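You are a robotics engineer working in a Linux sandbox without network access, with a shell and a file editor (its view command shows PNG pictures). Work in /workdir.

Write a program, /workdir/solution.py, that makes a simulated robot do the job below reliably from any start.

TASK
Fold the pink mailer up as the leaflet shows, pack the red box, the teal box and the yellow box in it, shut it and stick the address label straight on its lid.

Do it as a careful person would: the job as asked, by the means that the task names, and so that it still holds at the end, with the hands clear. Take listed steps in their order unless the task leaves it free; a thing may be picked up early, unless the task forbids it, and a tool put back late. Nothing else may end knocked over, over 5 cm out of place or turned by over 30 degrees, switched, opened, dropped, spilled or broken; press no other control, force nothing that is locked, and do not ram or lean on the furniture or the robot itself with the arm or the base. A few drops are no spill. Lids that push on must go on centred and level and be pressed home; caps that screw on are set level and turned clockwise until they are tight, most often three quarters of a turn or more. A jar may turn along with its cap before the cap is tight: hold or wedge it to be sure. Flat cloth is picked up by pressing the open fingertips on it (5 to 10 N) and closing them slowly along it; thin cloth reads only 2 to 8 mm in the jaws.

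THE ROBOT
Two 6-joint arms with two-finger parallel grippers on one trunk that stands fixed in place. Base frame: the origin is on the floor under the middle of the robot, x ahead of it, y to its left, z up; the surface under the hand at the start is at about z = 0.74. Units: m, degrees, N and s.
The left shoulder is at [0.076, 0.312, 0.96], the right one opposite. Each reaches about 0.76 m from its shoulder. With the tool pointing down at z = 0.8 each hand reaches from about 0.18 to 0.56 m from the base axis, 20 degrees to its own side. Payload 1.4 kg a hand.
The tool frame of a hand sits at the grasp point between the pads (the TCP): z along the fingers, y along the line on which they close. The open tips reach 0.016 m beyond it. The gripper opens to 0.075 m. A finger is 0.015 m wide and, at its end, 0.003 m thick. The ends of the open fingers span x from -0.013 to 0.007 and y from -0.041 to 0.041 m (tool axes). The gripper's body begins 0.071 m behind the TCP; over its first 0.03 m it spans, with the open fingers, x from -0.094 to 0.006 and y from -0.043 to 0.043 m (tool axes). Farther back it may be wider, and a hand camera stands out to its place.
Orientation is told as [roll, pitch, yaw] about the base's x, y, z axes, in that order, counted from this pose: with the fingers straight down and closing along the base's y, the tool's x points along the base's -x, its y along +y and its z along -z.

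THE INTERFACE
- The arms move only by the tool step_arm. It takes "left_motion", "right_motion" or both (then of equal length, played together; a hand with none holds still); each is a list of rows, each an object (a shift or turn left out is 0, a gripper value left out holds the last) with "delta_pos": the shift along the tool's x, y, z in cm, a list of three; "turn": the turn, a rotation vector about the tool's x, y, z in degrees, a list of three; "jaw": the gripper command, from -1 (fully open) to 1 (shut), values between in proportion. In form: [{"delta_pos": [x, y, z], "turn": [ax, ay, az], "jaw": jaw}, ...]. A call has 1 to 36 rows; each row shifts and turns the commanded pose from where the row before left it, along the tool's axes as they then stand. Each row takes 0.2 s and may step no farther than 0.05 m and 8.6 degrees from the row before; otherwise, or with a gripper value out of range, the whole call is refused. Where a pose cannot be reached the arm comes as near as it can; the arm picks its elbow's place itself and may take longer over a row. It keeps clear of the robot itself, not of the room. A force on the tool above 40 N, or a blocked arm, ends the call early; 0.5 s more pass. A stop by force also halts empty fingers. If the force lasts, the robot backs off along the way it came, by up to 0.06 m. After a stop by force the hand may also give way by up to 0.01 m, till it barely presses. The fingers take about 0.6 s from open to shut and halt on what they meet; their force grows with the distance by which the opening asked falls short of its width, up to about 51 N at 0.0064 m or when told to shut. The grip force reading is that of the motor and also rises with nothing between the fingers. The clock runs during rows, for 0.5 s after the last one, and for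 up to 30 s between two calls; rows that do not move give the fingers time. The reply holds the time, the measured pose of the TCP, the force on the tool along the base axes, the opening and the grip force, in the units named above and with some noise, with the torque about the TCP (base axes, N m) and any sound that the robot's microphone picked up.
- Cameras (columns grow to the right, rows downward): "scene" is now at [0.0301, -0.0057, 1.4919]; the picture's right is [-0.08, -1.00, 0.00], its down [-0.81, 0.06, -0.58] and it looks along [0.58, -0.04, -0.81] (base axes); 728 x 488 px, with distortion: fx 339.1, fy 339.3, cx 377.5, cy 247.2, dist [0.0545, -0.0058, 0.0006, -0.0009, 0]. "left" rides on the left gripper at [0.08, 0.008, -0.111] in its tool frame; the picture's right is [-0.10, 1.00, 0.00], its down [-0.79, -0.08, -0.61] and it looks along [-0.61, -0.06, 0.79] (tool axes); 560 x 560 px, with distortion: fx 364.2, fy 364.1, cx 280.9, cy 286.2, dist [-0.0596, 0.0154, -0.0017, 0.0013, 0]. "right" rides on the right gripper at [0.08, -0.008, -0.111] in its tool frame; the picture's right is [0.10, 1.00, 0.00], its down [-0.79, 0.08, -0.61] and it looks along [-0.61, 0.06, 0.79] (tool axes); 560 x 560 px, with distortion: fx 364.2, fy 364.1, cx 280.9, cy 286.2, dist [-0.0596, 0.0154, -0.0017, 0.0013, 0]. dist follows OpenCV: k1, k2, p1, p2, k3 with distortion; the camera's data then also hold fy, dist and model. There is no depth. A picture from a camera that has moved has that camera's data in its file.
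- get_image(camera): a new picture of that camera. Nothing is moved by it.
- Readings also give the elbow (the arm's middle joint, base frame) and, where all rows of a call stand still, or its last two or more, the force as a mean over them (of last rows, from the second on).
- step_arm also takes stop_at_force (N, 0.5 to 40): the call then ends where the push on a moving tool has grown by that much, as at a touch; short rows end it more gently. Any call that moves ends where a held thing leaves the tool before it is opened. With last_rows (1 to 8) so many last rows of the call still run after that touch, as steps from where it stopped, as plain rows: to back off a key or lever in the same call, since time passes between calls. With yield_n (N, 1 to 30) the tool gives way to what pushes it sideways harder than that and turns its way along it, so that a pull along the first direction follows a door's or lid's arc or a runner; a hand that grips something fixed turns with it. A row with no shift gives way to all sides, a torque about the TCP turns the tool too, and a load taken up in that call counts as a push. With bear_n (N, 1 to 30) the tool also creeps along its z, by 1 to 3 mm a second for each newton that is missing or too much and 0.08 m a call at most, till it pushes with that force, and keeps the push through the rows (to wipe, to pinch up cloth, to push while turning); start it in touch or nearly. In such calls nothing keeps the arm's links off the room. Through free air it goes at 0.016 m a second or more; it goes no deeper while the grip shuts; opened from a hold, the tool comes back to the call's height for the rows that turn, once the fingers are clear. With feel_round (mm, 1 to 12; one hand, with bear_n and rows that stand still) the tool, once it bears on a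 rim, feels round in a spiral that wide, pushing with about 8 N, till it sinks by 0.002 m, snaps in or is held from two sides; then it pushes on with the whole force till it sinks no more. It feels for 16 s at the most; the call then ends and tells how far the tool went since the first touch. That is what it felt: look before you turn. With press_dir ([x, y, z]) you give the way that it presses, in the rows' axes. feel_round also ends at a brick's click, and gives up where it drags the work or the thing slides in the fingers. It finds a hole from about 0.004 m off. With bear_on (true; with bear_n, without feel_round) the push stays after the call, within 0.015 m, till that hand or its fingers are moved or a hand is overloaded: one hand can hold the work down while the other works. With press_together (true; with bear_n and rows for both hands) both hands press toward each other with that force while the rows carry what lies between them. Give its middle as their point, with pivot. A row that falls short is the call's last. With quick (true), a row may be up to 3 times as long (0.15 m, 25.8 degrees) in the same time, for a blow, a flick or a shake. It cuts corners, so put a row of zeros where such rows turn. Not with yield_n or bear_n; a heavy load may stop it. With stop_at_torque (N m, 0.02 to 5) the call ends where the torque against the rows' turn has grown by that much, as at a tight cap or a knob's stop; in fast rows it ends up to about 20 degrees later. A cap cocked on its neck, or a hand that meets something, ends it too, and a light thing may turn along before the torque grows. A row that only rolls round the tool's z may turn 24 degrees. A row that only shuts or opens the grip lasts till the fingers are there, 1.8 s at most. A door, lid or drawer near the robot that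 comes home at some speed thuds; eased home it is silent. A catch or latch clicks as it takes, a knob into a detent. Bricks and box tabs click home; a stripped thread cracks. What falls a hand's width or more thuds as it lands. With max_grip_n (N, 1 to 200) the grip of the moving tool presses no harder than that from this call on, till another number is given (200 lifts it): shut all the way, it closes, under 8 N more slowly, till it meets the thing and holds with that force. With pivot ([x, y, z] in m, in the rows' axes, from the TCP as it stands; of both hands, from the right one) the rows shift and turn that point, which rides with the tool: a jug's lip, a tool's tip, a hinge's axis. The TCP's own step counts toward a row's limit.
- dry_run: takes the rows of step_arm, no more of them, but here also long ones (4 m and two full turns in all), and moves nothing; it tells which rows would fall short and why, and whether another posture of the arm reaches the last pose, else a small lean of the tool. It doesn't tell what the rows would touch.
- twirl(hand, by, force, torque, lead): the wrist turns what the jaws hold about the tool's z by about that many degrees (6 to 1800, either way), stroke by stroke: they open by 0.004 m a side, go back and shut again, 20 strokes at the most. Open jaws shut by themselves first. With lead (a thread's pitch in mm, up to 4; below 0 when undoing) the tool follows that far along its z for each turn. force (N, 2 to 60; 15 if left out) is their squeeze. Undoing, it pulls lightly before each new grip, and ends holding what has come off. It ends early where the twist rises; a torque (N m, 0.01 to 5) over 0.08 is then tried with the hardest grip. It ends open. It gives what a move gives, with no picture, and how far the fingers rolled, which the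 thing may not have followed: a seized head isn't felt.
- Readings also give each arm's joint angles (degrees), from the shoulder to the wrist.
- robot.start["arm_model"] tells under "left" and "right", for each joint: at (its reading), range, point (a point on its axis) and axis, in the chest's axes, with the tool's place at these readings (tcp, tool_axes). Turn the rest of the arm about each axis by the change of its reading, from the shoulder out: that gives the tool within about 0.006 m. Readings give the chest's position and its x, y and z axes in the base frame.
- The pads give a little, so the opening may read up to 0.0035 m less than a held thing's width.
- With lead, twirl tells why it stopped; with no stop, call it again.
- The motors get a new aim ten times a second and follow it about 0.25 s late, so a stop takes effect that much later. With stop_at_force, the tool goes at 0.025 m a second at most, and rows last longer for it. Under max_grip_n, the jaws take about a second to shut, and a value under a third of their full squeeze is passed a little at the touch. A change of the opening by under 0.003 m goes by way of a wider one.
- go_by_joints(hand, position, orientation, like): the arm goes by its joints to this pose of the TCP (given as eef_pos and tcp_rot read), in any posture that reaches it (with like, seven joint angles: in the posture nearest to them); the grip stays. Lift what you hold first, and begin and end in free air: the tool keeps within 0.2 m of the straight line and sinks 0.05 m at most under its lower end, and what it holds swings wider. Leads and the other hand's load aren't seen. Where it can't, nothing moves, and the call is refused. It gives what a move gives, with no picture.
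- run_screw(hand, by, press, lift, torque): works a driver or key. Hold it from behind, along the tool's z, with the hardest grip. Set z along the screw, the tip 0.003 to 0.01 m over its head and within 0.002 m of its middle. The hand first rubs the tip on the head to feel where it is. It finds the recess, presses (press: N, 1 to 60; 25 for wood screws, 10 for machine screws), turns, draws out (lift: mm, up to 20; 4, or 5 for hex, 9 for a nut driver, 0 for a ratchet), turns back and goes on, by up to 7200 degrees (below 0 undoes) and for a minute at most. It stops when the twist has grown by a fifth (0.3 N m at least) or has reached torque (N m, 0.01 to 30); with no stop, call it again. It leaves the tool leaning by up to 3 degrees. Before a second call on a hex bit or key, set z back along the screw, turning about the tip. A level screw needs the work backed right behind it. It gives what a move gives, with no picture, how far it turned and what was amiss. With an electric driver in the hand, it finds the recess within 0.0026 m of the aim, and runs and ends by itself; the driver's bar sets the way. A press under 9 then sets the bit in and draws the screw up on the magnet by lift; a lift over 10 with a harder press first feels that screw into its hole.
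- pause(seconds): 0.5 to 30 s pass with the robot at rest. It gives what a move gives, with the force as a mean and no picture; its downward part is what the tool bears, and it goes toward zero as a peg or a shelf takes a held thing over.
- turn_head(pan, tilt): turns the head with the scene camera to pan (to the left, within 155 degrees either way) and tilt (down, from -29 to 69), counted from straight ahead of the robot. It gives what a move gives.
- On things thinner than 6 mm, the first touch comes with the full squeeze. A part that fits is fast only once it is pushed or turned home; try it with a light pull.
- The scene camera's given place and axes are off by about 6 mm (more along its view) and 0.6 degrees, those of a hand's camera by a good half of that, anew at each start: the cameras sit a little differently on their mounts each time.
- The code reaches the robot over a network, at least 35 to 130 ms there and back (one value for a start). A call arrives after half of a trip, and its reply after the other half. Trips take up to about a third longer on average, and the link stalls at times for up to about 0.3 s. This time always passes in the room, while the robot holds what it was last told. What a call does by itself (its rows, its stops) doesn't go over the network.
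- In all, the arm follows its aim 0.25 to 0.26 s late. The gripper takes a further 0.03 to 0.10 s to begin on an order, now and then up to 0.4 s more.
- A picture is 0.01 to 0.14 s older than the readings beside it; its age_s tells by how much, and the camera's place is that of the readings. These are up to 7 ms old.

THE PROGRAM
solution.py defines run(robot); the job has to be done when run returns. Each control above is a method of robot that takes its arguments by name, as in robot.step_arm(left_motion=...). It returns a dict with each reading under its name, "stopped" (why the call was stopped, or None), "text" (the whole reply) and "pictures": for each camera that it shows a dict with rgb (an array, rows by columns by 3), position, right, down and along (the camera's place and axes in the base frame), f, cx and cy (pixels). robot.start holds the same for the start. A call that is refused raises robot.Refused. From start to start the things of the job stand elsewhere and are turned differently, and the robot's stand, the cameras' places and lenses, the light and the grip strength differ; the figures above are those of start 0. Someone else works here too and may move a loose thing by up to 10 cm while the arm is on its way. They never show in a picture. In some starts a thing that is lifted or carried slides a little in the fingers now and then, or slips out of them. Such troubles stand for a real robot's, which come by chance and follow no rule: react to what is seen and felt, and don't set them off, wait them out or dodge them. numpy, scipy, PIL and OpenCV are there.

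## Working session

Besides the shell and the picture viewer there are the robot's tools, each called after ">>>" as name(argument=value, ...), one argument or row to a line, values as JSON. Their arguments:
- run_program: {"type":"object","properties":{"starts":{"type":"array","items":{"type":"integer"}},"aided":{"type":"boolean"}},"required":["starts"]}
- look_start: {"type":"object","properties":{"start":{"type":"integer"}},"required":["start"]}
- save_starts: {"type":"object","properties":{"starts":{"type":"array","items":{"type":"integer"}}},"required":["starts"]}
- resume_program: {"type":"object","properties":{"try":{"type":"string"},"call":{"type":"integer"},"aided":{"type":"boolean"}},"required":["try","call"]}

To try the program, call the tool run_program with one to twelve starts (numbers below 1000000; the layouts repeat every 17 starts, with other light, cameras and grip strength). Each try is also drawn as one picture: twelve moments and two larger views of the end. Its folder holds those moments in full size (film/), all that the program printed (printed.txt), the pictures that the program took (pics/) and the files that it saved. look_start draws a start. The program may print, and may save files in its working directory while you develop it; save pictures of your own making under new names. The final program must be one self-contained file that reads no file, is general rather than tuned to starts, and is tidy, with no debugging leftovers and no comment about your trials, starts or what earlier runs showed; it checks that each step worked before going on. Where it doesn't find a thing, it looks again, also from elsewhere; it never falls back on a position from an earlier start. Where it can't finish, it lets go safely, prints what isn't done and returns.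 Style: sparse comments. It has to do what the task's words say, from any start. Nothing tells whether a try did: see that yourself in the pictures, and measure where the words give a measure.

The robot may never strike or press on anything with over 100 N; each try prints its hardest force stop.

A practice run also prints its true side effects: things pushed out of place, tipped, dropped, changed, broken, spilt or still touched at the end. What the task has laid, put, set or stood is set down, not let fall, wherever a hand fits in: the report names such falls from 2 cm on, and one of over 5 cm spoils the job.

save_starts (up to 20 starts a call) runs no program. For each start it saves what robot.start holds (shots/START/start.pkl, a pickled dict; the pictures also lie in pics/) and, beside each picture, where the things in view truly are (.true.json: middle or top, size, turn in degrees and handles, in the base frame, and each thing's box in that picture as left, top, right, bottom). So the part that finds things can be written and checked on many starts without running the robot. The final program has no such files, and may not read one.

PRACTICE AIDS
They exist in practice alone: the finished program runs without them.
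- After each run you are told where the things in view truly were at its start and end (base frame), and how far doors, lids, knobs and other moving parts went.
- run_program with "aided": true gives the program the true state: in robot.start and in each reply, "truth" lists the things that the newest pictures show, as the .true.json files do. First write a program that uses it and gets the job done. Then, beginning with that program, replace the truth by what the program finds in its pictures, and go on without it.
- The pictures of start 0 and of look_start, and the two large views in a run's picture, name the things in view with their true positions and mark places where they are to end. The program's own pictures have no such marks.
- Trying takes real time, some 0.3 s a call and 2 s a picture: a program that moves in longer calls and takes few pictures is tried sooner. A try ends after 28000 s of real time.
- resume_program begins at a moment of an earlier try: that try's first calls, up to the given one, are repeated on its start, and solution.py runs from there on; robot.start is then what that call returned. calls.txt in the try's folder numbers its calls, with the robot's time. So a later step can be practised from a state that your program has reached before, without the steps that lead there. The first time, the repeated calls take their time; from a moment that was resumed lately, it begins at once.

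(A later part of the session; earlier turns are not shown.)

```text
truly, at the start (base frame, m): pink mailer middle [0.376, -0.178, 0.741], turned -88.0 degrees; red box middle [0.366, 0.179, 0.759], turned -167.0 degrees; pink mailer inside top [0.38, -0.178, 0.742], turned -88.0 degrees; teal box middle [0.347, 0.261, 0.76], turned -167.0 degrees; yellow box middle [0.327, 0.344, 0.759], turned -167.0 degrees; address label middle [0.404, -0.51, 0.815], turned -96.0 degrees; pink mailer left inner wall middle [0.368, 0.01, 0.741], turned to 0.0 degrees (shut 90.0, open 0.0); pink mailer left wall top middle [0.369, -0.023, 0.741], turned to 0.0 degrees (shut 90.0, open 0.0); purple gift board middle [0.347, 0.261, 0.745], turned -167.0 degrees; pink mailer front wall middle [0.289, -0.182, 0.741], turned to 0.0 degrees (shut 90.0, open 0.0); pink mailer left outer wall middle [0.37, -0.056, 0.741], turned to -0.0 degrees (shut 90.0, open 0.0); pink mailer left front ear middle [0.286, -0.069, 0.741], turned to -0.0 degrees (shut 90.0, open 0.0); pink mailer left back ear middle [0.456, -0.061, 0.741], turned to 0.0 degrees (shut 90.0, open 0.0); pink mailer right front ear middle [0.295, -0.295, 0.741], turned to -0.0 degrees (shut 90.0, open 0.0); pink mailer back wall middle [0.463, -0.174, 0.741], turned to -0.0 degrees (shut 90.0, open 0.0); pink mailer right outer wall middle [0.381, -0.3, 0.741], turned to -0.0 degrees (shut 90.0, open 0.0)
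truly, at the end (base frame, m): address label middle [0.408, -0.025, 0.802], turned -10.0 degrees; purple gift board middle [0.348, 0.261, 0.745], turned -167.0 degrees; label feeder middle [0.447, -0.515, 0.777], turned -96.0 degrees; pink mailer left wall top middle [0.296, -0.006, 0.803], turned to 89.6 degrees (shut 90.0, open 0.0); pink mailer back wall middle [0.394, 0.034, 0.772], turned to 90.0 degrees (shut 90.0, open 0.0); pink mailer left lid wing middle [0.303, -0.006, 0.778], turned to 90.1 degrees (shut 90.0, open 0.0); pink mailer left outer wall middle [0.294, -0.005, 0.772], turned to 89.6 degrees (shut 90.0, open 0.0); yellow polishing cloth middle [0.59, 0.377, 0.757], its own corners [[0.492, 0.399, 0.741], [0.532, 0.38, 0.742], [0.667, 0.332, 0.741], [0.653, 0.462, 0.741]], 27% lying open; pink mailer lid middle [0.384, -0.02, 0.801], turned to 92.2 degrees (shut 90.0, open 0.0)
truly, parts that move: pink mailer left inner wall turns from 90 (shut) to 0 (open) degrees: 0 at the start, 0 to 104.9 on the way, 89.7 at the end; pink mailer left wall top turns from 90 (shut) to 0 (open) degrees: 0 at the start, -0.2 to 103.6 on the way, 89.6 at the end; pink mailer front wall turns from 90 (shut) to 0 (open) degrees: 0 at the start, 0 to 146.9 on the way, 90.5 at the end; pink mailer left outer wall turns from 90 (shut) to 0 (open) degrees: -0 at the start, -0.2 to 90.5 on the way, 89.6 at the end; pink mailer left front ear turns from 90 (shut) to 0 (open) degrees: -0 at the start, -18.9 to 172 on the way, 89.5 at the end; pink mailer left back ear turns from 90 (shut) to 0 (open) degrees: 0 at the start, -81.9 to 172 on the way, 89.5 at the end; pink mailer right front ear turns from 90 (shut) to 0 (open) degrees: -0 at the start, -18.9 to 172 on the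 way, 89.5 at the end; pink mailer back wall turns from 90 (shut) to 0 (open) degrees: -0 at the start, -0.2 to 168.4 on the way, 90 at the end
Trouble at "shut the lid": the mailer cannot be seen
The mailer is folded, packed, shut and labelled.

start 117: the program ran to its end; ended at 1025 s after 669 calls; force stops 3, the hardest at 40 N; side effects: none; picture: runs/103_start117/film.png
truly, at the start (base frame, m): pink mailer middle [0.394, -0.113, 0.741], turned -92.0 degrees; red box middle [0.677, 0.189, 0.759], turned -104.0 degrees; pink mailer inside top [0.398, -0.113, 0.742], turned -92.0 degrees; teal box middle [0.595, 0.209, 0.76], turned -104.0 degrees; yellow box middle [0.512, 0.229, 0.759], turned -104.0 degrees; pink mailer right outer wall middle [0.39, -0.235, 0.741], turned to -0.0 degrees (shut 90.0, open 0.0); pink mailer right front ear middle [0.305, -0.223, 0.741], turned to -0.0 degrees (shut 90.0, open 0.0); pink mailer front wall middle [0.308, -0.11, 0.741], turned to 0.0 degrees (shut 90.0, open 0.0); pink mailer left inner wall middle [0.402, 0.075, 0.741], turned to 0.0 degrees (shut 90.0, open 0.0); pink mailer left front ear middle [0.314, 0.003, 0.741], turned to -0.0 degrees (shut 90.0, open 0.0); pink mailer right wall top middle [0.388, -0.268, 0.741], turned to 0.0 degrees (shut 90.0, open 0.0); pink mailer left wall top middle [0.401, 0.042, 0.741], turned to 0.0 degrees (shut 90.0, open 0.0); pink mailer left outer wall middle [0.399, 0.009, 0.741], turned to -0.0 degrees (shut 90.0, open 0.0); pink mailer right back ear middle [0.475, -0.23, 0.741], turned to 0.0 degrees (shut 90.0, open 0.0); pink mailer right inner wall middle [0.387, -0.301, 0.741], turned to 0.0 degrees (shut 90.0, open 0.0); pink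 mailer back wall middle [0.481, -0.117, 0.741], turned to -0.0 degrees (shut 90.0, open 0.0)
truly, at the end (base frame, m): address label middle [0.376, -0.057, 0.802], turned -11.0 degrees; label feeder middle [0.472, -0.513, 0.777], turned -83.0 degrees; pink mailer left wall top middle [0.265, -0.034, 0.803], turned to 88.0 degrees (shut 90.0, open 0.0); pink mailer back wall middle [0.363, 0.004, 0.772], turned to 90.5 degrees (shut 90.0, open 0.0); pink mailer left lid wing middle [0.272, -0.035, 0.778], turned to 90.3 degrees (shut 90.0, open 0.0); pink mailer left outer wall middle [0.263, -0.034, 0.772], turned to 89.6 degrees (shut 90.0, open 0.0); yellow polishing cloth middle [0.59, 0.377, 0.757], its own corners [[0.492, 0.399, 0.741], [0.532, 0.38, 0.742], [0.667, 0.332, 0.741], [0.653, 0.462, 0.741]], 27% lying open; pink mailer lid middle [0.353, -0.05, 0.801], turned to 91.7 degrees (shut 90.0, open 0.0); purple gift board middle [0.595, 0.209, 0.745], turned -104.0 degrees
truly, parts that move: pink mailer right outer wall turns from 90 (shut) to 0 (open) degrees: -0 at the start, -0.1 to 90.4 on the way, 89.6 at the end; pink mailer right front ear turns from 90 (shut) to 0 (open) degrees: -0 at the start, -17.7 to 172 on the way, 89.5 at the end; pink mailer front wall turns from 90 (shut) to 0 (open) degrees: 0 at the start, 0 to 146.4 on the way, 90 at the end; pink mailer left inner wall turns from 90 (shut) to 0 (open) degrees: 0 at the start, 0 to 95.1 on the way, 91.4 at the end; pink mailer left front ear turns from 90 (shut) to 0 (open) degrees: -0 at the start, -17.7 to 172 on the way, 89.5 at the end; pink mailer right wall top turns from 90 (shut) to 0 (open) degrees: 0 at the start, -0.3 to 103.7 on the way, 88.4 at the end; pink mailer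 left wall top turns from 90 (shut) to 0 (open) degrees: 0 at the start, -0.2 to 103.8 on the way, 88 at the end; pink mailer left outer wall turns from 90 (shut) to 0 (open) degrees: -0 at the start, -0.2 to 90.4 on the way, 89.6 at the end
The mailer is folded, packed, shut and labelled.

start 118: the program ran to its end; ended at 1034 s after 618 calls; force stops 1, the hardest at 40 N; side effects: none; picture: runs/103_start118/film.png
truly, at the start (base frame, m): pink mailer middle [0.419, -0.205, 0.741], turned 12.0 degrees; red box middle [0.402, 0.182, 0.759], turned 94.0 degrees; pink mailer inside top [0.418, -0.201, 0.742], turned 12.0 degrees; teal box middle [0.487, 0.187, 0.76], turned 94.0 degrees; yellow box middle [0.572, 0.193, 0.759], turned 94.0 degrees; address label middle [0.387, -0.444, 0.815], turned -104.0 degrees; pink mailer tuck flap middle [0.365, 0.045, 0.741], turned to -0.0 degrees (shut 90.0, open 0.0); pink mailer lid middle [0.382, -0.036, 0.741], turned to 0.0 degrees (shut 90.0, open 0.0); pink mailer left lid wing middle [0.279, -0.057, 0.741], turned to 0.0 degrees (shut 90.0, open 0.0); pink mailer left outer wall middle [0.3, -0.231, 0.741], turned to -0.0 degrees (shut 90.0, open 0.0); purple gift board middle [0.487, 0.187, 0.745], turned 94.0 degrees; pink mailer left wall top middle [0.267, -0.238, 0.741], turned to 0.0 degrees (shut 90.0, open 0.0); pink mailer left front ear middle [0.326, -0.312, 0.741], turned to -0.0 degrees (shut 90.0, open 0.0); pink mailer left inner wall middle [0.235, -0.245, 0.741], turned to 0.0 degrees (shut 90.0, open 0.0); pink mailer left back ear middle [0.29, -0.145, 0.741], turned to 0.0 degrees (shut 90.0, open 0.0); pink mailer right lid wing middle [0.486, -0.012, 0.741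], turned to 0.0 degrees (shut 90.0, open 0.0)
truly, at the end (base frame, m): pink mailer middle [0.363, -0.051, 0.741], turned -11.0 degrees; address label middle [0.509, -0.626, 0.742], turned -122.0 degrees; label feeder middle [0.428, -0.455, 0.777], turned -104.0 degrees; yellow polishing cloth middle [0.49, 0.377, 0.757], its own corners [[0.392, 0.399, 0.741], [0.432, 0.38, 0.742], [0.567, 0.332, 0.741], [0.553, 0.462, 0.741]], 27% lying open; purple gift board middle [0.487, 0.188, 0.745], turned 94.0 degrees; pink mailer left wall top middle [0.276, -0.035, 0.803], turned to 88.0 degrees (shut 90.0, open 0.0); pink mailer back wall middle [0.374, 0.004, 0.772], turned to 89.9 degrees (shut 90.0, open 0.0); pink mailer left lid wing middle [0.282, -0.035, 0.778], turned to 89.6 degrees (shut 90.0, open 0.0); pink mailer left outer wall middle [0.274, -0.034, 0.772], turned to 89.6 degrees (shut 90.0, open 0.0); teal display cloth middle [0.504, -0.686, 0.765], its own corners [[0.503, -0.673, 0.741], [0.584, -0.716, 0.741], [0.516, -0.709, 0.792], [0.398, -0.626, 0.741]], 20% lying open; pink mailer left inner wall middle [0.279, -0.035, 0.773], turned to 91.4 degrees (shut 90.0, open 0.0); pink mailer lid middle [0.363, -0.05, 0.801], turned to 92.3 degrees (shut 90.0, open 0.0)
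truly, parts that move: pink mailer tuck flap turns from 90 (shut) to 0 (open) degrees: -0 at the start, -10.1 to 114.1 on the way, 87.2 at the end; pink mailer lid turns from 90 (shut) to 0 (open) degrees: 0 at the start, -41.1 to 92.3 on the way, 92.3 at the end; pink mailer left lid wing turns from 90 (shut) to 0 (open) degrees: 0 at the start, 0 to 172.1 on the way, 89.6 at the end; pink mailer left outer wall turns from 90 (shut) to 0 (open) degrees: -0 at the start, -0.1 to 90.4 on the way, 89.6 at the end; pink mailer left wall top turns from 90 (shut) to 0 (open) degrees: 0 at the start, -0.1 to 103.8 on the way, 88 at the end; pink mailer left front ear turns from 90 (shut) to 0 (open) degrees: -0 at the start, -10.7 to 172 on the way, 89.5 at the end; pink mailer left inner wall turns from 90 (shut) to 0 (open) degrees: 0 at the start, -0.1 to 109 on the way, 91.4 at the end; pink mailer left back ear turns from 90 (shut) to 0 (open) degrees: 0 at the start, -74 to 172 on the way, 89.5 at the end
Trouble at "stick the label on": stopped in row 3 (right hand): the force on the tool passed its limit at 40 N (the readings are from after the stop); the commanded pose is now the measured one
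Trouble at "stick the label on": the label was not found
Trouble at "stick the label on": the label was not found
Trouble at "stick the label on": the label was not found
Trouble at "stick the label on": the label was not found
Trouble at "stick the label on": the label was not found
Trouble at "stick the label on": the label was not found
Stopped, as it failed again and again. Not done: stick the label on
```

```bash
cd /workdir; ls runs/103_start107/pics | grep png | tail -8 | tr '\n' ' '; ls runs/103_start118/pics | grep png | tail -48 | tr '\n' ' '; sed -n 160,175p runs/103_start107/calls.txt | tr '\n' ';'; echo; sed -n 528,562p runs/103_start118/calls.txt | tr '\n' ';'; sed -n '/^def pinkness/,/^def unfold/p;/^def find_blank/,/^def [a-z]*(/p' solution.py | head -110; python3 - <<'E'
import cv2,glob,numpy as np
f=sorted(glob.glob('runs/103_start107/pics/*scene.png'))
g=sorted(glob.glob('runs/103_start118/pics/*.png'))
rs=lambda p:(lambda im:cv2.resize(im,(int(im.shape[1]*400/im.shape[0]),400)))(cv2.imread(p))
a=np.hstack([rs(p) for p in (f[1],f[-4],f[-1])]); cv2.imwrite('tmp/a.png',a); print(f[1],f[-4],f[-1])
E
```

```text
156_right.png 160_scene.png 163_left.png 167_right.png 179_scene.png 200_scene.png 201_scene.png 202_scene.png 520_scene.png 522_left.png 536_scene.png 538_left.png 542_right.png 544_left.png 562_right.png 564_right.png 572_scene.png 573_scene.png 575_right.png 582_scene.png 583_scene.png 585_scene.png 588_right.png 590_right.png 592_right.png 594_scene.png 595_scene.png 597_scene.png 600_right.png 602_right.png 604_right.png 606_scene.png 607_scene.png 609_scene.png 612_right.png 614_right.png 616_right.png 618_scene.png 619_scene.png 621_scene.png 624_right.png 626_right.png 628_right.png 630_scene.png 631_scene.png 633_scene.png 636_right.png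 638_right.png 640_right.png 642_scene.png 643_scene.png 645_scene.png 648_right.png 650_right.png 652_right.png 654_scene.png 160 254.2 s step_arm;161 255.1 s step_arm;162 257.5 s step_arm;163 258.5 s step_arm;164 259.4 s step_arm;165 260.2 s step_arm;166 261.0 s step_arm;167 261.8 s step_arm;168 262.6 s step_arm;169 263.5 s step_arm;170 264.9 s step_arm;171 267.7 s step_arm;172 273.3 s step_arm;173 273.4 s get_image;174 279.8 s get_image;175 288.0 s get_image;
528 850.4 s step_arm;529 850.5 s get_image;530 851.9 s step_arm;531 853.5 s step_arm;532 854.2 s step_arm;533 855.0 s step_arm;534 856.5 s step_arm;535 860.3 s step_arm;536 860.4 s get_image;537 860.6 s get_image;538 866.0 s step_arm;539 866.0 s get_image;540 869.5 s step_arm;541 870.7 s step_arm;542 871.7 s step_arm;543 874.3 s step_arm;544 875.0 s go_by_joints;545 878.4 s step_arm;546 878.5 s get_image;547 878.7 s get_image;548 883.6 s turn_head;549 883.6 s get_image;550 885.0 s turn_head;551 889.6 s step_arm;552 889.6 s get_image;553 893.9 s step_arm;554 893.9 s get_image;555 898.8 s step_arm;556 898.9 s get_image;557 904.2 s step_arm;558 904.2 s get_image;559 904.5 s get_image;560 909.3 s turn_head;561 909.4 s get_image;562 910.7 s turn_head;def pinkness(view):
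    """1 where the picture shows the mailer's pink, -1 where it does not, 0 where the robot is in the way."""
    r, g, b = np.moveaxis(view.log - table_colour(view), -1, 0)
    pink = (r - g > 0.13) & (r - g < 0.45) & (r > -0.75) & (b - g > -0.12) & (b - g < 0.45 * (r - g) + 0.03)
    return (np.where(pink, 1, -1) * (view.hidden == 0)).astype(np.float32)


def locate(view, state, angles, radius):
    """Slides the mailer's silhouette over the pink of a scene picture, to within `radius` of its last place."""
    uv = view.project(GRID)
    votes = np.maximum(view.sample(pinkness(view), uv), -0.7) * view.open_at(uv)
    pad = int(radius / CELL)
    votes = cv2.copyMakeBorder(votes, pad, pad, pad, pad, cv2.BORDER_CONSTANT, value=0)
    best = (-np.inf, state)
    for a in angles:
        shape = (view.sample(view.fill(outlines({**state, 'a': a})), uv) / 255).astype(np.float32)
        _, score, _, (j, i) = cv2.minMaxLoc(cv2.matchTemplate(votes, shape, cv2.TM_CCORR))
        if score > best[0]:
            best = (score, {**state, 'x': state['x'] + (i - pad) * CELL, 'y': state['y'] + (j - pad) * CELL, 'a': wrap(a)})
    return best[1]


def unfold(view, state, free):
def find_blank(rig):
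    view = rig.view()
    fit = Fit(view, locate(view, rig.mailer, range(0, 360, 6), 0.3), FLAT, (0.006, 0.5), (10, 6, 4, 4))
    if fit.share < 0.7 or fit.count < 100:
        raise Trouble('the flat mailer was not found')
    view.p, view.R = view.moved(fit.e)
    rig.mailer, rig.scene_error, rig.table = fit.state, rig.scene_error + fit.e, survey(view, fit.state)
    rig.whites['scene'] = table_colour(view)


def lookouts(rig, arm, view):
runs/103_start107/pics/005_scene.png runs/103_start107/pics/179_scene.png runs/103_start107/pics/202_scene.png
```

View /workdir/tmp/a.png

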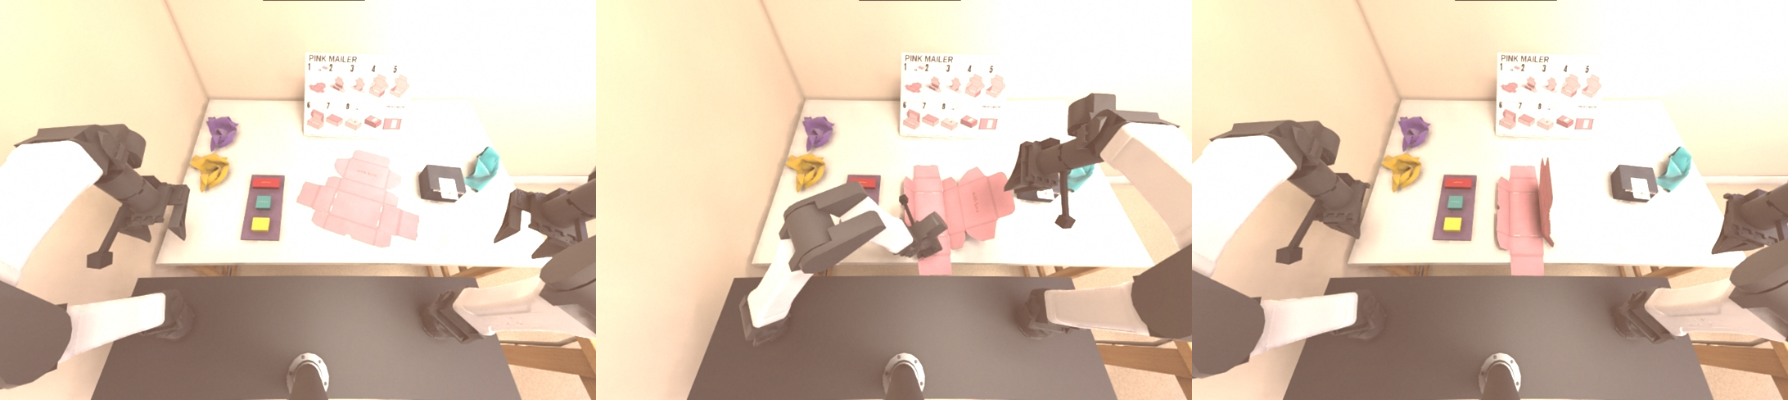

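```bash
cd /workdir; grep -n "def overlook" -A48 src/g_move.py; grep -n "def take_label" -A70 src/l_label.py; grep -n "def withdraw" -A22 src/f_plan.py
```

```text
72:def overlook(rig):
73-    park(rig, *rig.arms)
74-    shapes = list(rig.shapes)
75-    for share in (0.7, 0.65, 0.55):
76-        view = look(rig, shapes, share)
77-        if view:
78-            rig.table, rig.shapes = survey(view, rig.mailer), ()
79-            return view
80-        shapes = [{**{name: rig.mailer[name] for name in rig.loose}, **shape} for shape in [*rig.shapes, {}]]
81-    raise Hopeless('the mailer is out of sight or out of shape')
82-
83-
84-def reaching(arm, tip):
85-    """A hand that leans towards its shoulder as far as it must to get there."""
86-    out = tip - shoulder(arm.side)
87-    lean = -unit(bearing(out)) * np.interp(norm(out[:2]), [0.3, 0.42, 0.5, 0.58, 0.65], [0, 8, 18, 33, 48])
88-    return tool(np.clip(bearing(out), -25, 25), *lean[:2])
89-
90-
91-LID = 62.5
92-ON_BLANK = np.vstack([corners((-25, 25), (-175, -122, -60, 0, 60, 122, 175), (0,)), corners((87, 145, 195), (-50, 0, 50), (0,))]) / 1000
93-ON_FRONT = np.array([-0.058 * X])
94-ON_LID = corners((-36, 0, 38), (-69, 69), (LID,)) / 1000
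95-
96-
97-def drag(rig, path, spots):
98-    """Slides the mailer under two fingertips, as far along the path as one hold reaches; else under one, without turning it."""
99-    if any(arm.load for arm in rig.arms):
100-        raise Trouble('no hand is free to slide the mailer')
101-    P = spread(spots + TABLE * Z, path)[0]
102-    R = [np.array([[reaching(arm, p) for p in row] for row in P]) for arm in rig.arms]
103-    far = [norm((P - shoulder(arm.side))[..., :2]) for arm in rig.arms]
104-    ok = [(leeway(rig, arm, P, axes) > 6) & (r < 0.56) for arm, axes, r in zip(rig.arms, R, far)]
105-    A, B = (balls(arm.side, P, axes) for arm, axes in zip(rig.arms, R))
106-    span = norm(spots[:, None] - spots)
107-    clear = (between(A[:, :, None], B[:, None]) > 0.04) & (A[:, :, None, 4, 1] - B[:, None, :, 4, 1] > 0.1)
108-    good = np.cumprod(ok[0][:, :, None] & ok[1][:, None] & clear & (span > 0.135), axis=0)
109-    strain = (good * (np.maximum(far[0] - 0.44, 0)[:, :, None] + np.maximum(far[1] - 0.44, 0)[:, None])).max(0)
110-    pair = np.unravel_index(np.argmax(good.sum(0) * span - 5 * strain), span.shape)
111-    n = good[:, pair[0], pair[1]].sum()
112-    note('drag', spots[pair[0]] * 1000, spots[pair[1]] * 1000, n)
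113-    tracks = {arm: (P[:n, i], axes[:n, i]) for arm, axes, i in zip(rig.arms, R, pair)}
114-    if n < 2:
115-        path = path * [1, 1, 0] + path[0] * Z
116-        p, n = spread(spots.mean(0)[None] + TABLE * Z, path)[0][:, 0], len(path)
117-        arm = rig.left if p[:, 1].mean() > 0 else rig.right
118-        tracks = {arm: (p, np.array([reaching(arm, point) for point in p]))}
119-    travel(rig, {arm: (p[0] + 0.08 * Z, axes[0], SHUT) for arm, (p, axes) in tracks.items()})
120-    verify(rig)
62:def take_label(rig):
63-    """Grips the end that juts out from the feeder, and peels the label off."""
64-    arm, label = rig.right, find_label(rig)
65-    Frame(rig, arm, thing=label).reach((-35, 0, FEEDER + 50, (0, 0, 0, 18), OPEN))
66-    label = see_label(rig.view(arm), place_of(label), 0.03, 16, FEEDER)
67-    if not label:
68-        raise Trouble('the label is not where it was seen')
69-    grip = label_grip(rig, label, [rig.label_nod])
70-    m, (before, at, up) = grip.frame, grip.points
71-    note('   slope', 90 + at[3][1])
72-    m.reach(before)
73-    m.go(at, speed=0.05, free=True)
74-    m.go((*at[:4], SHUT), wait=3)
75-    m.go(up, speed=0.04, free=True, tag='peeled')
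76-    arm.load, arm.source = 0.07, (m, up, (*at[:4], SHUT), before)
77-
78-
79-HOVER = by_end(-23, LID + 32, 12, SHUT)
80-
81-
82-def over(u, heading, lean=15):
83-    return u, 0, LID + 7, (heading, lean, 0), SHUT, FREE
84-
85-
86-def dab(p, u, heading, lean=15, stay=False):
87-    """Lands a fingertip gently on the label and presses."""
88-    p.go(over(u, heading, lean), speed=0.05)
89-    with suppress(Stop):
90-        p.go(*[(u, 0, LID + z, None, None, (0, 0, -force)) for z, force in ((0, 0), (-1, 1.5), (-1, 3.2), (-1, 5), (-1, 5))], speed=0.018, tag='dab')
91-    if not stay:
92-        p.go(over(u, heading, lean), speed=0.05, free=p.arm.lost)
93-
94-
95-def label_job(rig):
96-    return [[Way(Frame(rig, rig.right, 0, SPOT, nod=rig.label_nod), [HOVER, by_end(-25, LID + 5, 18, SHUT), by_end(-80, LID + 9, 18, SHUT)], shy=False)],
97-            [way for heading in (-90, -125) for way in ways(
98-                rig, [(0, SPOT, 0)], [over(-40, heading), (80, 0, LID + 55, (heading, 30, 0), SHUT), over(0, heading, 30)], [rig.left], 1)]]
99-
100-
101-def line_up(rig, m):
102-    """Holds the label over its place, and gives the frame in which the hand must go down to lay it there."""
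103-    goal = np.array([*m.pose()[0][:2], rig.mailer['a']])
104-    lay = Frame(rig, m.arm, thing=dict(zip('xya', goal)), nod=m.nod)
105-    for _ in range(3):
106-        lay.go(HOVER, speed=0.05, free=True)
107-        held = see_label(rig.view(), goal, 0.025, 16, lay.tip()[2] - 8, 17)
108-        note(goods())
109-        if not held:
110-            m.arm.load = 0
111-            raise Trouble('the label is not in the hand')
112-        off = place_of(held) - goal
113-        note('   off', off * [1000, 1000, 1])
114-        lay.thing = dict(zip('xya', place_of(lay.thing) - off))
115-        if norm(off * [1000, 1000, 2]) < 4.5:
116-            break
117-    return lay
118-
119-
120-def lay_label(rig, m, p, beside):
121-    """One hand lays the label on the lid, and lets go when the other has pinned it."""
122-    heading = beside[3][0]
123-    if not m.arm.load:
124-        take_label(rig)
125-        look(rig)
126-    m.reach(by_end(-23, LID + 55, 12, SHUT))
127-    verify(rig)
128-    lay = line_up(rig, m)
129-    p.reach(beside)
130-    sight(p)
131-    lay.go(HOVER, by_end(-23, LID + 18, 14, SHUT), by_end(-24, LID + 6, 18, SHUT), speed=0.04, tag='lay')
132-    note(goods())
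262:def withdraw(rig):
263-    """Lets go of the card and draws both hands back from where they are."""
264-    for arm in rig.arms:
265-        p, R = arm.pose()
266-        loose = (p, R, None if arm.load else min(arm.width + 0.012, OPEN), 0 * Z)
267-        clear = np.maximum(p - 0.04 * R @ Z + 0.04 * Z, [min(p[0], 0.33), -1, 0])
268-        if p[2] < TABLE + 0.2:
269-            with suppress(Stop):
270-                rig.move({arm: [loose, loose, loose, (clear,)]}, speed=0.06, free=True, max_grip_n=200)
271-    for arm in rig.arms * 2:
272-        with suppress(Stop):
273-            park(rig, arm)
```

```bash
cd /workdir; grep -n "def move" -A62 src/d_rig.py; cat src/m_run.py; sed -n 530,548p runs/103_start118/calls.txt | cut -c1-260
```

```text
115:    def move(self, paths, speed=0.15, spin=30, wait=0, free=False, point=TIP, **options):
116-        """paths: arm -> path. With free, the hands end touching nothing, and a lasting error is learnt."""
117-        for arm in paths:
118-            arm.point = point
119-        steps = {arm: arm.steps(path, speed, spin) for arm, path in paths.items()}
120-        count = max(map(len, steps.values())) + wait
121-        first = 0
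122-        while first < count:
123-            rows = {arm.name + '_motion': [arm.row(*s[min(k, len(s) - 1)]) for k in range(first, min(first + 36, count))] for arm, s in steps.items()}
124-            reply = self.call('step_arm', **rows, **options)
125-            why, text = reply['stopped'] or '', reply['text']
126-            short = {name: float(by) for name, by in re.findall(r'(\w+) hand out of reach.*?short by ([\d.]+)', text)}
127-            allowed = 0 if 'would meet' in text else 0.012
128-            cut = [arm for arm in self.arms if why and (arm in steps or f'({arm.name} hand)' in text) or short.get(arm.name, -1) >= allowed]
129-            for arm in self.arms:
130-                arm.lost |= arm.name in short
131-            for arm in cut:
132-                arm.sync()
133-                if not why:
134-                    self.anchor(arm)
135-            if cut and 'left the tool' not in why:
136-                raise Stop(why or 'a pose was out of reach')
137-            first += max(1, int(re.search(r'in row (\d+)|$', text)[1] or 1)) if cut else 36
138-        for arm in steps if free else ():
139-            miss = arm.pose()[0] - arm.aim()[0]
140-            if norm(miss) > 0.008: note('   miss', arm.name, miss * 1000, arm.force)
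141-            if norm(miss) > 0.012 and arm.force @ miss > 9 * norm(miss) and not arm.lost:
142-                raise Stop('the hand met something')
143-            if arm.lost:
144-                self.anchor(arm)
145-            else:
146-                arm.bias = np.clip(arm.bias + 0.2 * (arm.q - arm.want), -1, 1)
147-
148-    def anchor(self, arm):
149-        """Rows are relative, so after a stop the commanded pose is set anew, to where the arm is."""
150-        arm.want, arm.sent = arm.q, chain(arm.side, arm.q + arm.lead * arm.lag - arm.bias)[:2]
151-        p, R = arm.sent
152-        with suppress(self.robot.Refused):
153-            self.call('go_by_joints', hand=arm.name, position=p.tolist(), orientation=Rot.from_matrix(R @ DOWN.T).as_euler('xyz', degrees=True).tolist(), like=arm.joints)
154-            arm.lost = False
155-
156-    def view(self, arm=None):
157-        name = arm.name if arm else 'scene'
158-        view = View(self.call('get_image', camera=name)['pictures'][name])
159-        if arm:
160-            p, R = arm.raw
161-            view.mount = R.T @ (view.p - p), R.T @ view.R
162-            view.p, view.R = arm.camera(arm.q, view.mount, arm.error)
163-            view.pivot = arm.pose()[0] - view.p
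164-            view.hide(arm.parts()[:7] + self.other(arm).parts())
165-        else:
166-            view.p, view.R = view.moved(self.scene_error)
167-            view.hide(self.left.parts() + self.right.parts())
168-        view.white = self.whites.get(name)
169-        return view
170-
171-
172-class Frame:
173-    """One hand at a point of the mailer, or of another thing. Places are in mm; x is turned by `way`, y is mirrored if `flip` is -1."""
174-
175-    def __init__(self, rig, arm, u=0, v=0, way=0, flip=1, thing=None, nod=0):
176-        self.rig, self.arm, self.flip, self.thing, self.nod = rig, arm, flip, thing, nod
177-        self.at, self.way = np.array([u, v, 0]) / 1000, turn(Z, way)


def prepare(rig):
    rig.call('turn_head', pan=0, tilt=60)
    park(rig, *rig.arms)
    find_blank(rig)
    return True


def tune(rig, side):
    before = place_of(rig.mailer)
    calibrate(rig, rig.left if side > 0 else rig.right)
    overlook(rig)
    return apart(place_of(rig.mailer), before) < 0.003


STEPS = [('find the mailer', prepare), ('calibrate the left arm', tune, 1), ('calibrate the right arm', tune, -1),
         ('draw the mailer clear', work_free), ('raise the front wall', front_wall, 96), ('fold the back wall', back_wall), ('crease the front wall', front_wall, 146),
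         ('fold the left ears in', ears, 1), ('fold the right ears in', ears, -1),
         ('roll the right wall', side_wall, -1), ('roll the left wall', side_wall, 1),
         *[(f'pack the {name} box', pack, name) for name in GOODS],
         ('fold the left wing', wing, 1), ('fold the right wing', wing, -1), ('find the label', plan_label), ('shut the lid', shut), ('stick the label on', stick_label)]


def persist(rig, name, act, args):
    """Does a step till its check passes; after trouble, the hands draw back and the mailer is looked over."""
    for rig.tries in range(7):
        note('--', name, rig.tries or '')
        try:
            if act(rig, *args):
                return
        except Hopeless:
            raise
        except Exception as trouble:
            note('TROUBLE', trouble if isinstance(trouble, Trouble) else __import__('traceback').format_exc()[-700:], mtruth(), angles())
            print(f'Trouble at "{name}": {trouble}')
            withdraw(rig)
            if act is not prepare:
                with suppress(Stop):
                    overlook(rig)
        mark(rig, name + ' (not yet)'); rig.again = getattr(rig, 'again', 0) + 1  #dbg
        if rig.again > GIVE_UP or rig.tries >= EACH: break  #dbg
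    raise Hopeless('it failed again and again')


def give_up(rig):
    """Lets go of the mailer, and puts what a hand holds back where it came from."""
    withdraw(rig)
    for arm in rig.arms:
        if arm.load:
            m, above, low, clear = arm.source
            m.reach(above)
            m.go(low, speed=0.04)
            m.go((*low[:4], min(arm.width + 0.02, OPEN)), wait=3)
            m.go(clear[:4], speed=0.06)
            arm.load = 0
            park(rig, arm)


def run(robot):
    rig = Rig(robot)
    restore(rig)  #dbg
    for k, (name, act, *args) in enumerate(STEPS):
        if name in rig.done: continue  #dbg
        if name == STOP_AT: return  #dbg
        try:
            persist(rig, name, act, args)
        except Exception as trouble:
            note('TROUBLE hopeless', trouble if isinstance(trouble, Trouble) else __import__('traceback').format_exc()[-700:], mtruth(), angles())
            print(f'Stopped, as {trouble}. Not done:', ', '.join(step[0] for step in STEPS[k:]))
            with suppress(Trouble):
                give_up(rig)
            return
        rig.done.add(name); mark(rig, name)  #dbg
    print('The mailer is folded, packed, shut and labelled.')
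    print(angles(), goods())  #dbg
530 851.9 s step_arm
531 853.5 s step_arm
532 854.2 s step_arm
533 855.0 s step_arm
534 856.5 s step_arm
535 860.3 s step_arm
536 860.4 s get_image
537 860.6 s get_image
538 866.0 s step_arm
539 866.0 s get_image
540 869.5 s step_arm
541 870.7 s step_arm
542 871.7 s step_arm
543 874.3 s step_arm
544 875.0 s go_by_joints
545 878.4 s step_arm
546 878.5 s get_image
547 878.7 s get_image
548 883.6 s turn_head
```

```bash
cd /workdir; sed -n 1,71p src/g_move.py; grep -n "def pinkness" -A14 src/*.py; grep -n "def table_colour" -A12 src/*.py; grep -n "def locate" -A40 src/*.py | cut -d- -f3- ; grep -n "class Fit" -A75 src/*.py | cut -d- -f3-; ls runs/103_start118/pics | tail -30 | tr '\n' ' '; cat runs/103_start118/printed.txt | head -20
```

```text
FREE = (0, 0, 0)


def estimate(view, state, loose, shapes):
    """The best fit to a scene picture of any of the shapes, near the mailer's last place or else farther off."""
    votes, fits = pinkness(view), []
    for wide in (False, True):
        for k, shape in enumerate(shapes or [{}]):
            free = {**dict.fromkeys(loose, 3), **dict.fromkeys(shape, 7)}
            guess = {**state, **shape}
            if wide:
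                guess = locate(view, guess, guess['a'] + np.arange(-60, 61, 5), 0.2)
            for _ in range(2):
                fit = Fit(view, unfold(view, guess, free), {**FLAT, **free}, (0.0005, 0.05), (10, 6, 4, 4))
                guess = {**guess, **{k: fit.state[k] for k in FLAT}}
                fits.append((votes[view.fill(outlines(fit.state)) > 0].sum() * fit.share ** 0.25 * (0.99 if k else 1), fit))
        best = max(fits, key=lambda f: f[0])[1]
        if best.share > 0.88:
            break
    return best


def look(rig, shapes=(), share=0.7):
    """Updates the mailer's place and the creases that the shapes name. Gives the picture if it agreed."""
    view = rig.view()
    fit = estimate(view, rig.mailer, rig.loose, shapes)
    note('   look', rig.nview, 's', np.array([(fit.state[k] - rig.mailer[k]) * (1000 if k in 'xy' else 1) for k in 'xya']), *[f'{short(k)}{fit.state.get(k, 0):.0f}' for k in sorted(fit.keys[3:])], fit.count, fit.share, '|', mtruth(), angles() if shapes else '')
    if fit.count < 60 or fit.share < share - 0.15 * (fit.count > 180):
        return None
    named = set(FLAT).union(*shapes, [name for name in rig.loose if 'ear' in name])
    rig.mailer = {**rig.mailer, **{name: fit.state[name] for name in named}}
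    rig.mailer.update({name: max(rig.mailer[name], -48) for name in named if 'ear' in name}, back=min(rig.mailer['back'], 91))
    return view


def peek(m, shapes=({},)):
    """The best fit of any of the shapes to a picture from a frame's hand, if it agrees."""
    rig, view = m.rig, m.rig.view(m.arm)
    fits = [Fit(view, {**rig.mailer, **shape}, {**FLAT, **dict.fromkeys(rig.loose, 3), **dict.fromkeys(shape, 7)}, (0.004, 0.4)) for shape in shapes]
    fit = max(fits, key=lambda fit: fit.share * fit.count ** 0.5)
    note('   peek', rig.nview, m.arm.name[0], np.array([(fit.state[k] - rig.mailer[k]) * (1000 if k in 'xy' else 1) for k in 'xya']), 'e', fit.e * [1000, 1000, 1000, 1, 1, 1], *[f'{short(k)}{fit.state[k]:.0f}' for k in shapes[0]], fit.count, fit.share, '|', mtruth())
    return fit if fit.count >= 25 and fit.share >= 0.66 and apart(place_of(fit.state), place_of(rig.mailer)) < 0.024 else None


def sight(m, shapes=({},)):
    """Sets a frame to what its hand's camera sees, so that the arm's errors drop out."""
    fit = peek(m, shapes)
    if fit:
        m.thing = dict(zip('xyza', np.insert(place_of(fit.state), 2, 0) - fit.e[[0, 1, 2, 5]]))
    return fit


def verify(rig):
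    """Tells whether the head's camera sees the mailer, which must be where it was."""
    before = place_of(rig.mailer)
    seen = look(rig, share=0.6)
    if apart(place_of(rig.mailer), before) > 0.02:
        raise Trouble('the mailer has moved')
    return seen


def check(m):
    """A last look before a hand goes in."""
    if not sight(m):
        if not verify(m.rig) and m.rig.tries < 2:
            raise Trouble('the mailer cannot be seen')
        m.thing = m.rig.mailer


src/c_vis.py:144:def pinkness(view):
src/c_vis.py-145-    """1 where the picture shows the mailer's pink, -1 where it does not, 0 where the robot is in the way."""
src/c_vis.py-146-    r, g, b = np.moveaxis(view.log - table_colour(view), -1, 0)
src/c_vis.py-147-    pink = (r - g > 0.13) & (r - g < 0.45) & (r > -0.75) & (b - g > -0.12) & (b - g < 0.45 * (r - g) + 0.03)
src/c_vis.py-148-    return (np.where(pink, 1, -1) * (view.hidden == 0)).astype(np.float32)
src/c_vis.py-149-
src/c_vis.py-150-
src/c_vis.py-151-def locate(view, state, angles, radius):
src/c_vis.py-152-    """Slides the mailer's silhouette over the pink of a scene picture, to within `radius` of its last place."""
src/c_vis.py-153-    uv = view.project(GRID)
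src/c_vis.py-154-    votes = np.maximum(view.sample(pinkness(view), uv), -0.7) * view.open_at(uv)
src/c_vis.py-155-    pad = int(radius / CELL)
src/c_vis.py-156-    votes = cv2.copyMakeBorder(votes, pad, pad, pad, pad, cv2.BORDER_CONSTANT, value=0)
src/c_vis.py-157-    best = (-np.inf, state)
src/c_vis.py-158-    for a in angles:
src/c_vis.py:136:def table_colour(view):
src/c_vis.py-137-    uv = view.project(GRID[70:140, 70:290])
src/c_vis.py-138-    colours = view.sample(view.log, uv)[view.open_at(uv)]
src/c_vis.py-139-    bright = colours[colours[:, 1] > np.percentile(colours[:, 1], 90) - 0.25]
src/c_vis.py-140-    red = bright[:, 0] - bright[:, 1]
src/c_vis.py-141-    return np.median(bright[red < np.percentile(red, 15) + 0.06], 0)
src/c_vis.py-142-
src/c_vis.py-143-
src/c_vis.py-144-def pinkness(view):
src/c_vis.py-145-    """1 where the picture shows the mailer's pink, -1 where it does not, 0 where the robot is in the way."""
src/c_vis.py-146-    r, g, b = np.moveaxis(view.log - table_colour(view), -1, 0)
src/c_vis.py-147-    pink = (r - g > 0.13) & (r - g < 0.45) & (r > -0.75) & (b - g > -0.12) & (b - g < 0.45 * (r - g) + 0.03)
src/c_vis.py-148-    return (np.where(pink, 1, -1) * (view.hidden == 0)).astype(np.float32)
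src/c_vis.py:151:def locate(view, state, angles, radius):
    """Slides the mailer's silhouette over the pink of a scene picture, to within `radius` of its last place."""
    uv = view.project(GRID)
    votes = np.maximum(view.sample(pinkness(view), uv), -0.7) * view.open_at(uv)
    pad = int(radius / CELL)
    votes = cv2.copyMakeBorder(votes, pad, pad, pad, pad, cv2.BORDER_CONSTANT, value=0)
    best = (-np.inf, state)
    for a in angles:
        shape = (view.sample(view.fill(outlines({**state, 'a': a})), uv) / 255).astype(np.float32)
        _, score, _, (j, i) = cv2.minMaxLoc(cv2.matchTemplate(votes, shape, cv2.TM_CCORR))
        if score > best[0]:
            best = (score, {**state, 'x': state['x'] + (i - pad) * CELL, 'y': state['y'] + (j - pad) * CELL, 'a': wrap(a)})
    return best[1]


def unfold(view, state, free):
    """Tries the creases that may be far off one by one, for the silhouette that covers the pink best."""
    votes, start = pinkness(view), state
    for name in 2 * [name for name in NAMES if name in free and (free[name] >= 6 or 'ear' in name)]:
        offs = np.linspace(-4, 4, 17)
        tries = [{**state, name: start[name] + max(free[name], 14 * ('ear' in name)) * k} for k in offs]
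        state = tries[np.argmax([votes[view.fill(outlines(s)) > 0].sum() for s in tries] - 3 * offs ** 2)]
    return state
src/c_vis.py:92:class Fit:
    """Fits the values named in `free` (name: how far it may be off) and the camera's error to the silhouette."""

    def __init__(self, view, state, free, camera, reaches=(24, 16, 10, 6, 4)):
        self.start, self.keys = dict(state), list(free)
        self.scale = np.array(list(free.values()) + [camera[0]] * 3 + [camera[1]] * 3)
        self.state, self.e, self.count, self.share = dict(state), np.zeros(6), 0, 0.0
        x = np.zeros(len(self.scale))
        for reach in reaches:
            i, uv, n = silhouette(view, *self.unpack(x))
            if len(i) < 15:
                return
            d, ok = find_edges(view, uv, n, reach)
            if ok.sum() < 15:
                return
            i, n, goal = i[ok], n[ok], (uv + n * d[:, None])[ok]

            def miss(x):
                state, e = self.unpack(x)
                return ((view.project(rim(state)[0][i], e) - goal) * n).sum(1)
            r = miss(x)
            J = np.array([miss(x + 0.01 * u) - r for u in np.eye(len(x))]).T / 0.01
            step = np.zeros(len(x))
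            for part in (0.5, 0.3, 0.2, 0.2):
                soft = max(part * reach, 1.5)
                w = (1 + ((r + J @ step) / soft) ** 2) ** -2 / (1.5 + 0.4 * soft) ** 2
                info = J.T @ (J * w[:, None])
                step = -np.linalg.solve(info + np.eye(len(x)), J.T @ (w * r) + x)
            x = x + step
        self.state, self.e = self.unpack(x)
        self.info = info / np.outer(self.scale, self.scale)
        self.edges = i, goal, n, miss(x)
        self.count = (abs(self.edges[3]) < 2).sum()
        self.share = self.count / len(ok)

    def unpack(self, x):
        x = x * self.scale
        return {**self.start, **{k: self.start.get(k, 0) + d for k, d in zip(self.keys, x)}}, x[-6:]


CELL = 0.004
GRID = np.stack(np.meshgrid(np.arange(0.0, 0.9, CELL), np.arange(-0.8, 0.7, CELL), [TABLE], indexing='ij'), -1)[:, :, 0]


def table_colour(view):
    uv = view.project(GRID[70:140, 70:290])
    colours = view.sample(view.log, uv)[view.open_at(uv)]
    bright = colours[colours[:, 1] > np.percentile(colours[:, 1], 90) - 0.25]
    red = bright[:, 0] - bright[:, 1]
    return np.median(bright[red < np.percentile(red, 15) + 0.06], 0)


def pinkness(view):
    """1 where the picture shows the mailer's pink, -1 where it does not, 0 where the robot is in the way."""
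    r, g, b = np.moveaxis(view.log - table_colour(view), -1, 0)
    pink = (r - g > 0.13) & (r - g < 0.45) & (r > -0.75) & (b - g > -0.12) & (b - g < 0.45 * (r - g) + 0.03)
    return (np.where(pink, 1, -1) * (view.hidden == 0)).astype(np.float32)


def locate(view, state, angles, radius):
    """Slides the mailer's silhouette over the pink of a scene picture, to within `radius` of its last place."""
    uv = view.project(GRID)
    votes = np.maximum(view.sample(pinkness(view), uv), -0.7) * view.open_at(uv)
    pad = int(radius / CELL)
    votes = cv2.copyMakeBorder(votes, pad, pad, pad, pad, cv2.BORDER_CONSTANT, value=0)
    best = (-np.inf, state)
    for a in angles:
        shape = (view.sample(view.fill(outlines({**state, 'a': a})), uv) / 255).astype(np.float32)
        _, score, _, (j, i) = cv2.minMaxLoc(cv2.matchTemplate(votes, shape, cv2.TM_CCORR))
        if score > best[0]:
            best = (score, {**state, 'x': state['x'] + (i - pad) * CELL, 'y': state['y'] + (j - pad) * CELL, 'a': wrap(a)})
    return best[1]


def unfold(view, state, free):
    """Tries the creases that may be far off one by one, for the silhouette that covers the pink best."""
626_right.json 626_right.png 628_right.json 628_right.png 630_scene.json 630_scene.png 631_scene.json 631_scene.png 633_scene.json 633_scene.png 636_right.json 636_right.png 638_right.json 638_right.png 640_right.json 640_right.png 642_scene.json 642_scene.png 643_scene.json 643_scene.png 645_scene.json 645_scene.png 648_right.json 648_right.png 650_right.json 650_right.png 652_right.json 652_right.png 654_scene.json 654_scene.png Trouble at "stick the label on": stopped in row 3 (right hand): the force on the tool passed its limit at 40 N (the readings are from after the stop); the commanded pose is now the measured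 one
Trouble at "stick the label on": the label was not found
Trouble at "stick the label on": the label was not found
Trouble at "stick the label on": the label was not found
Trouble at "stick the label on": the label was not found
Trouble at "stick the label on": the label was not found
Trouble at "stick the label on": the label was not found
Stopped, as it failed again and again. Not done: stick the label on
```

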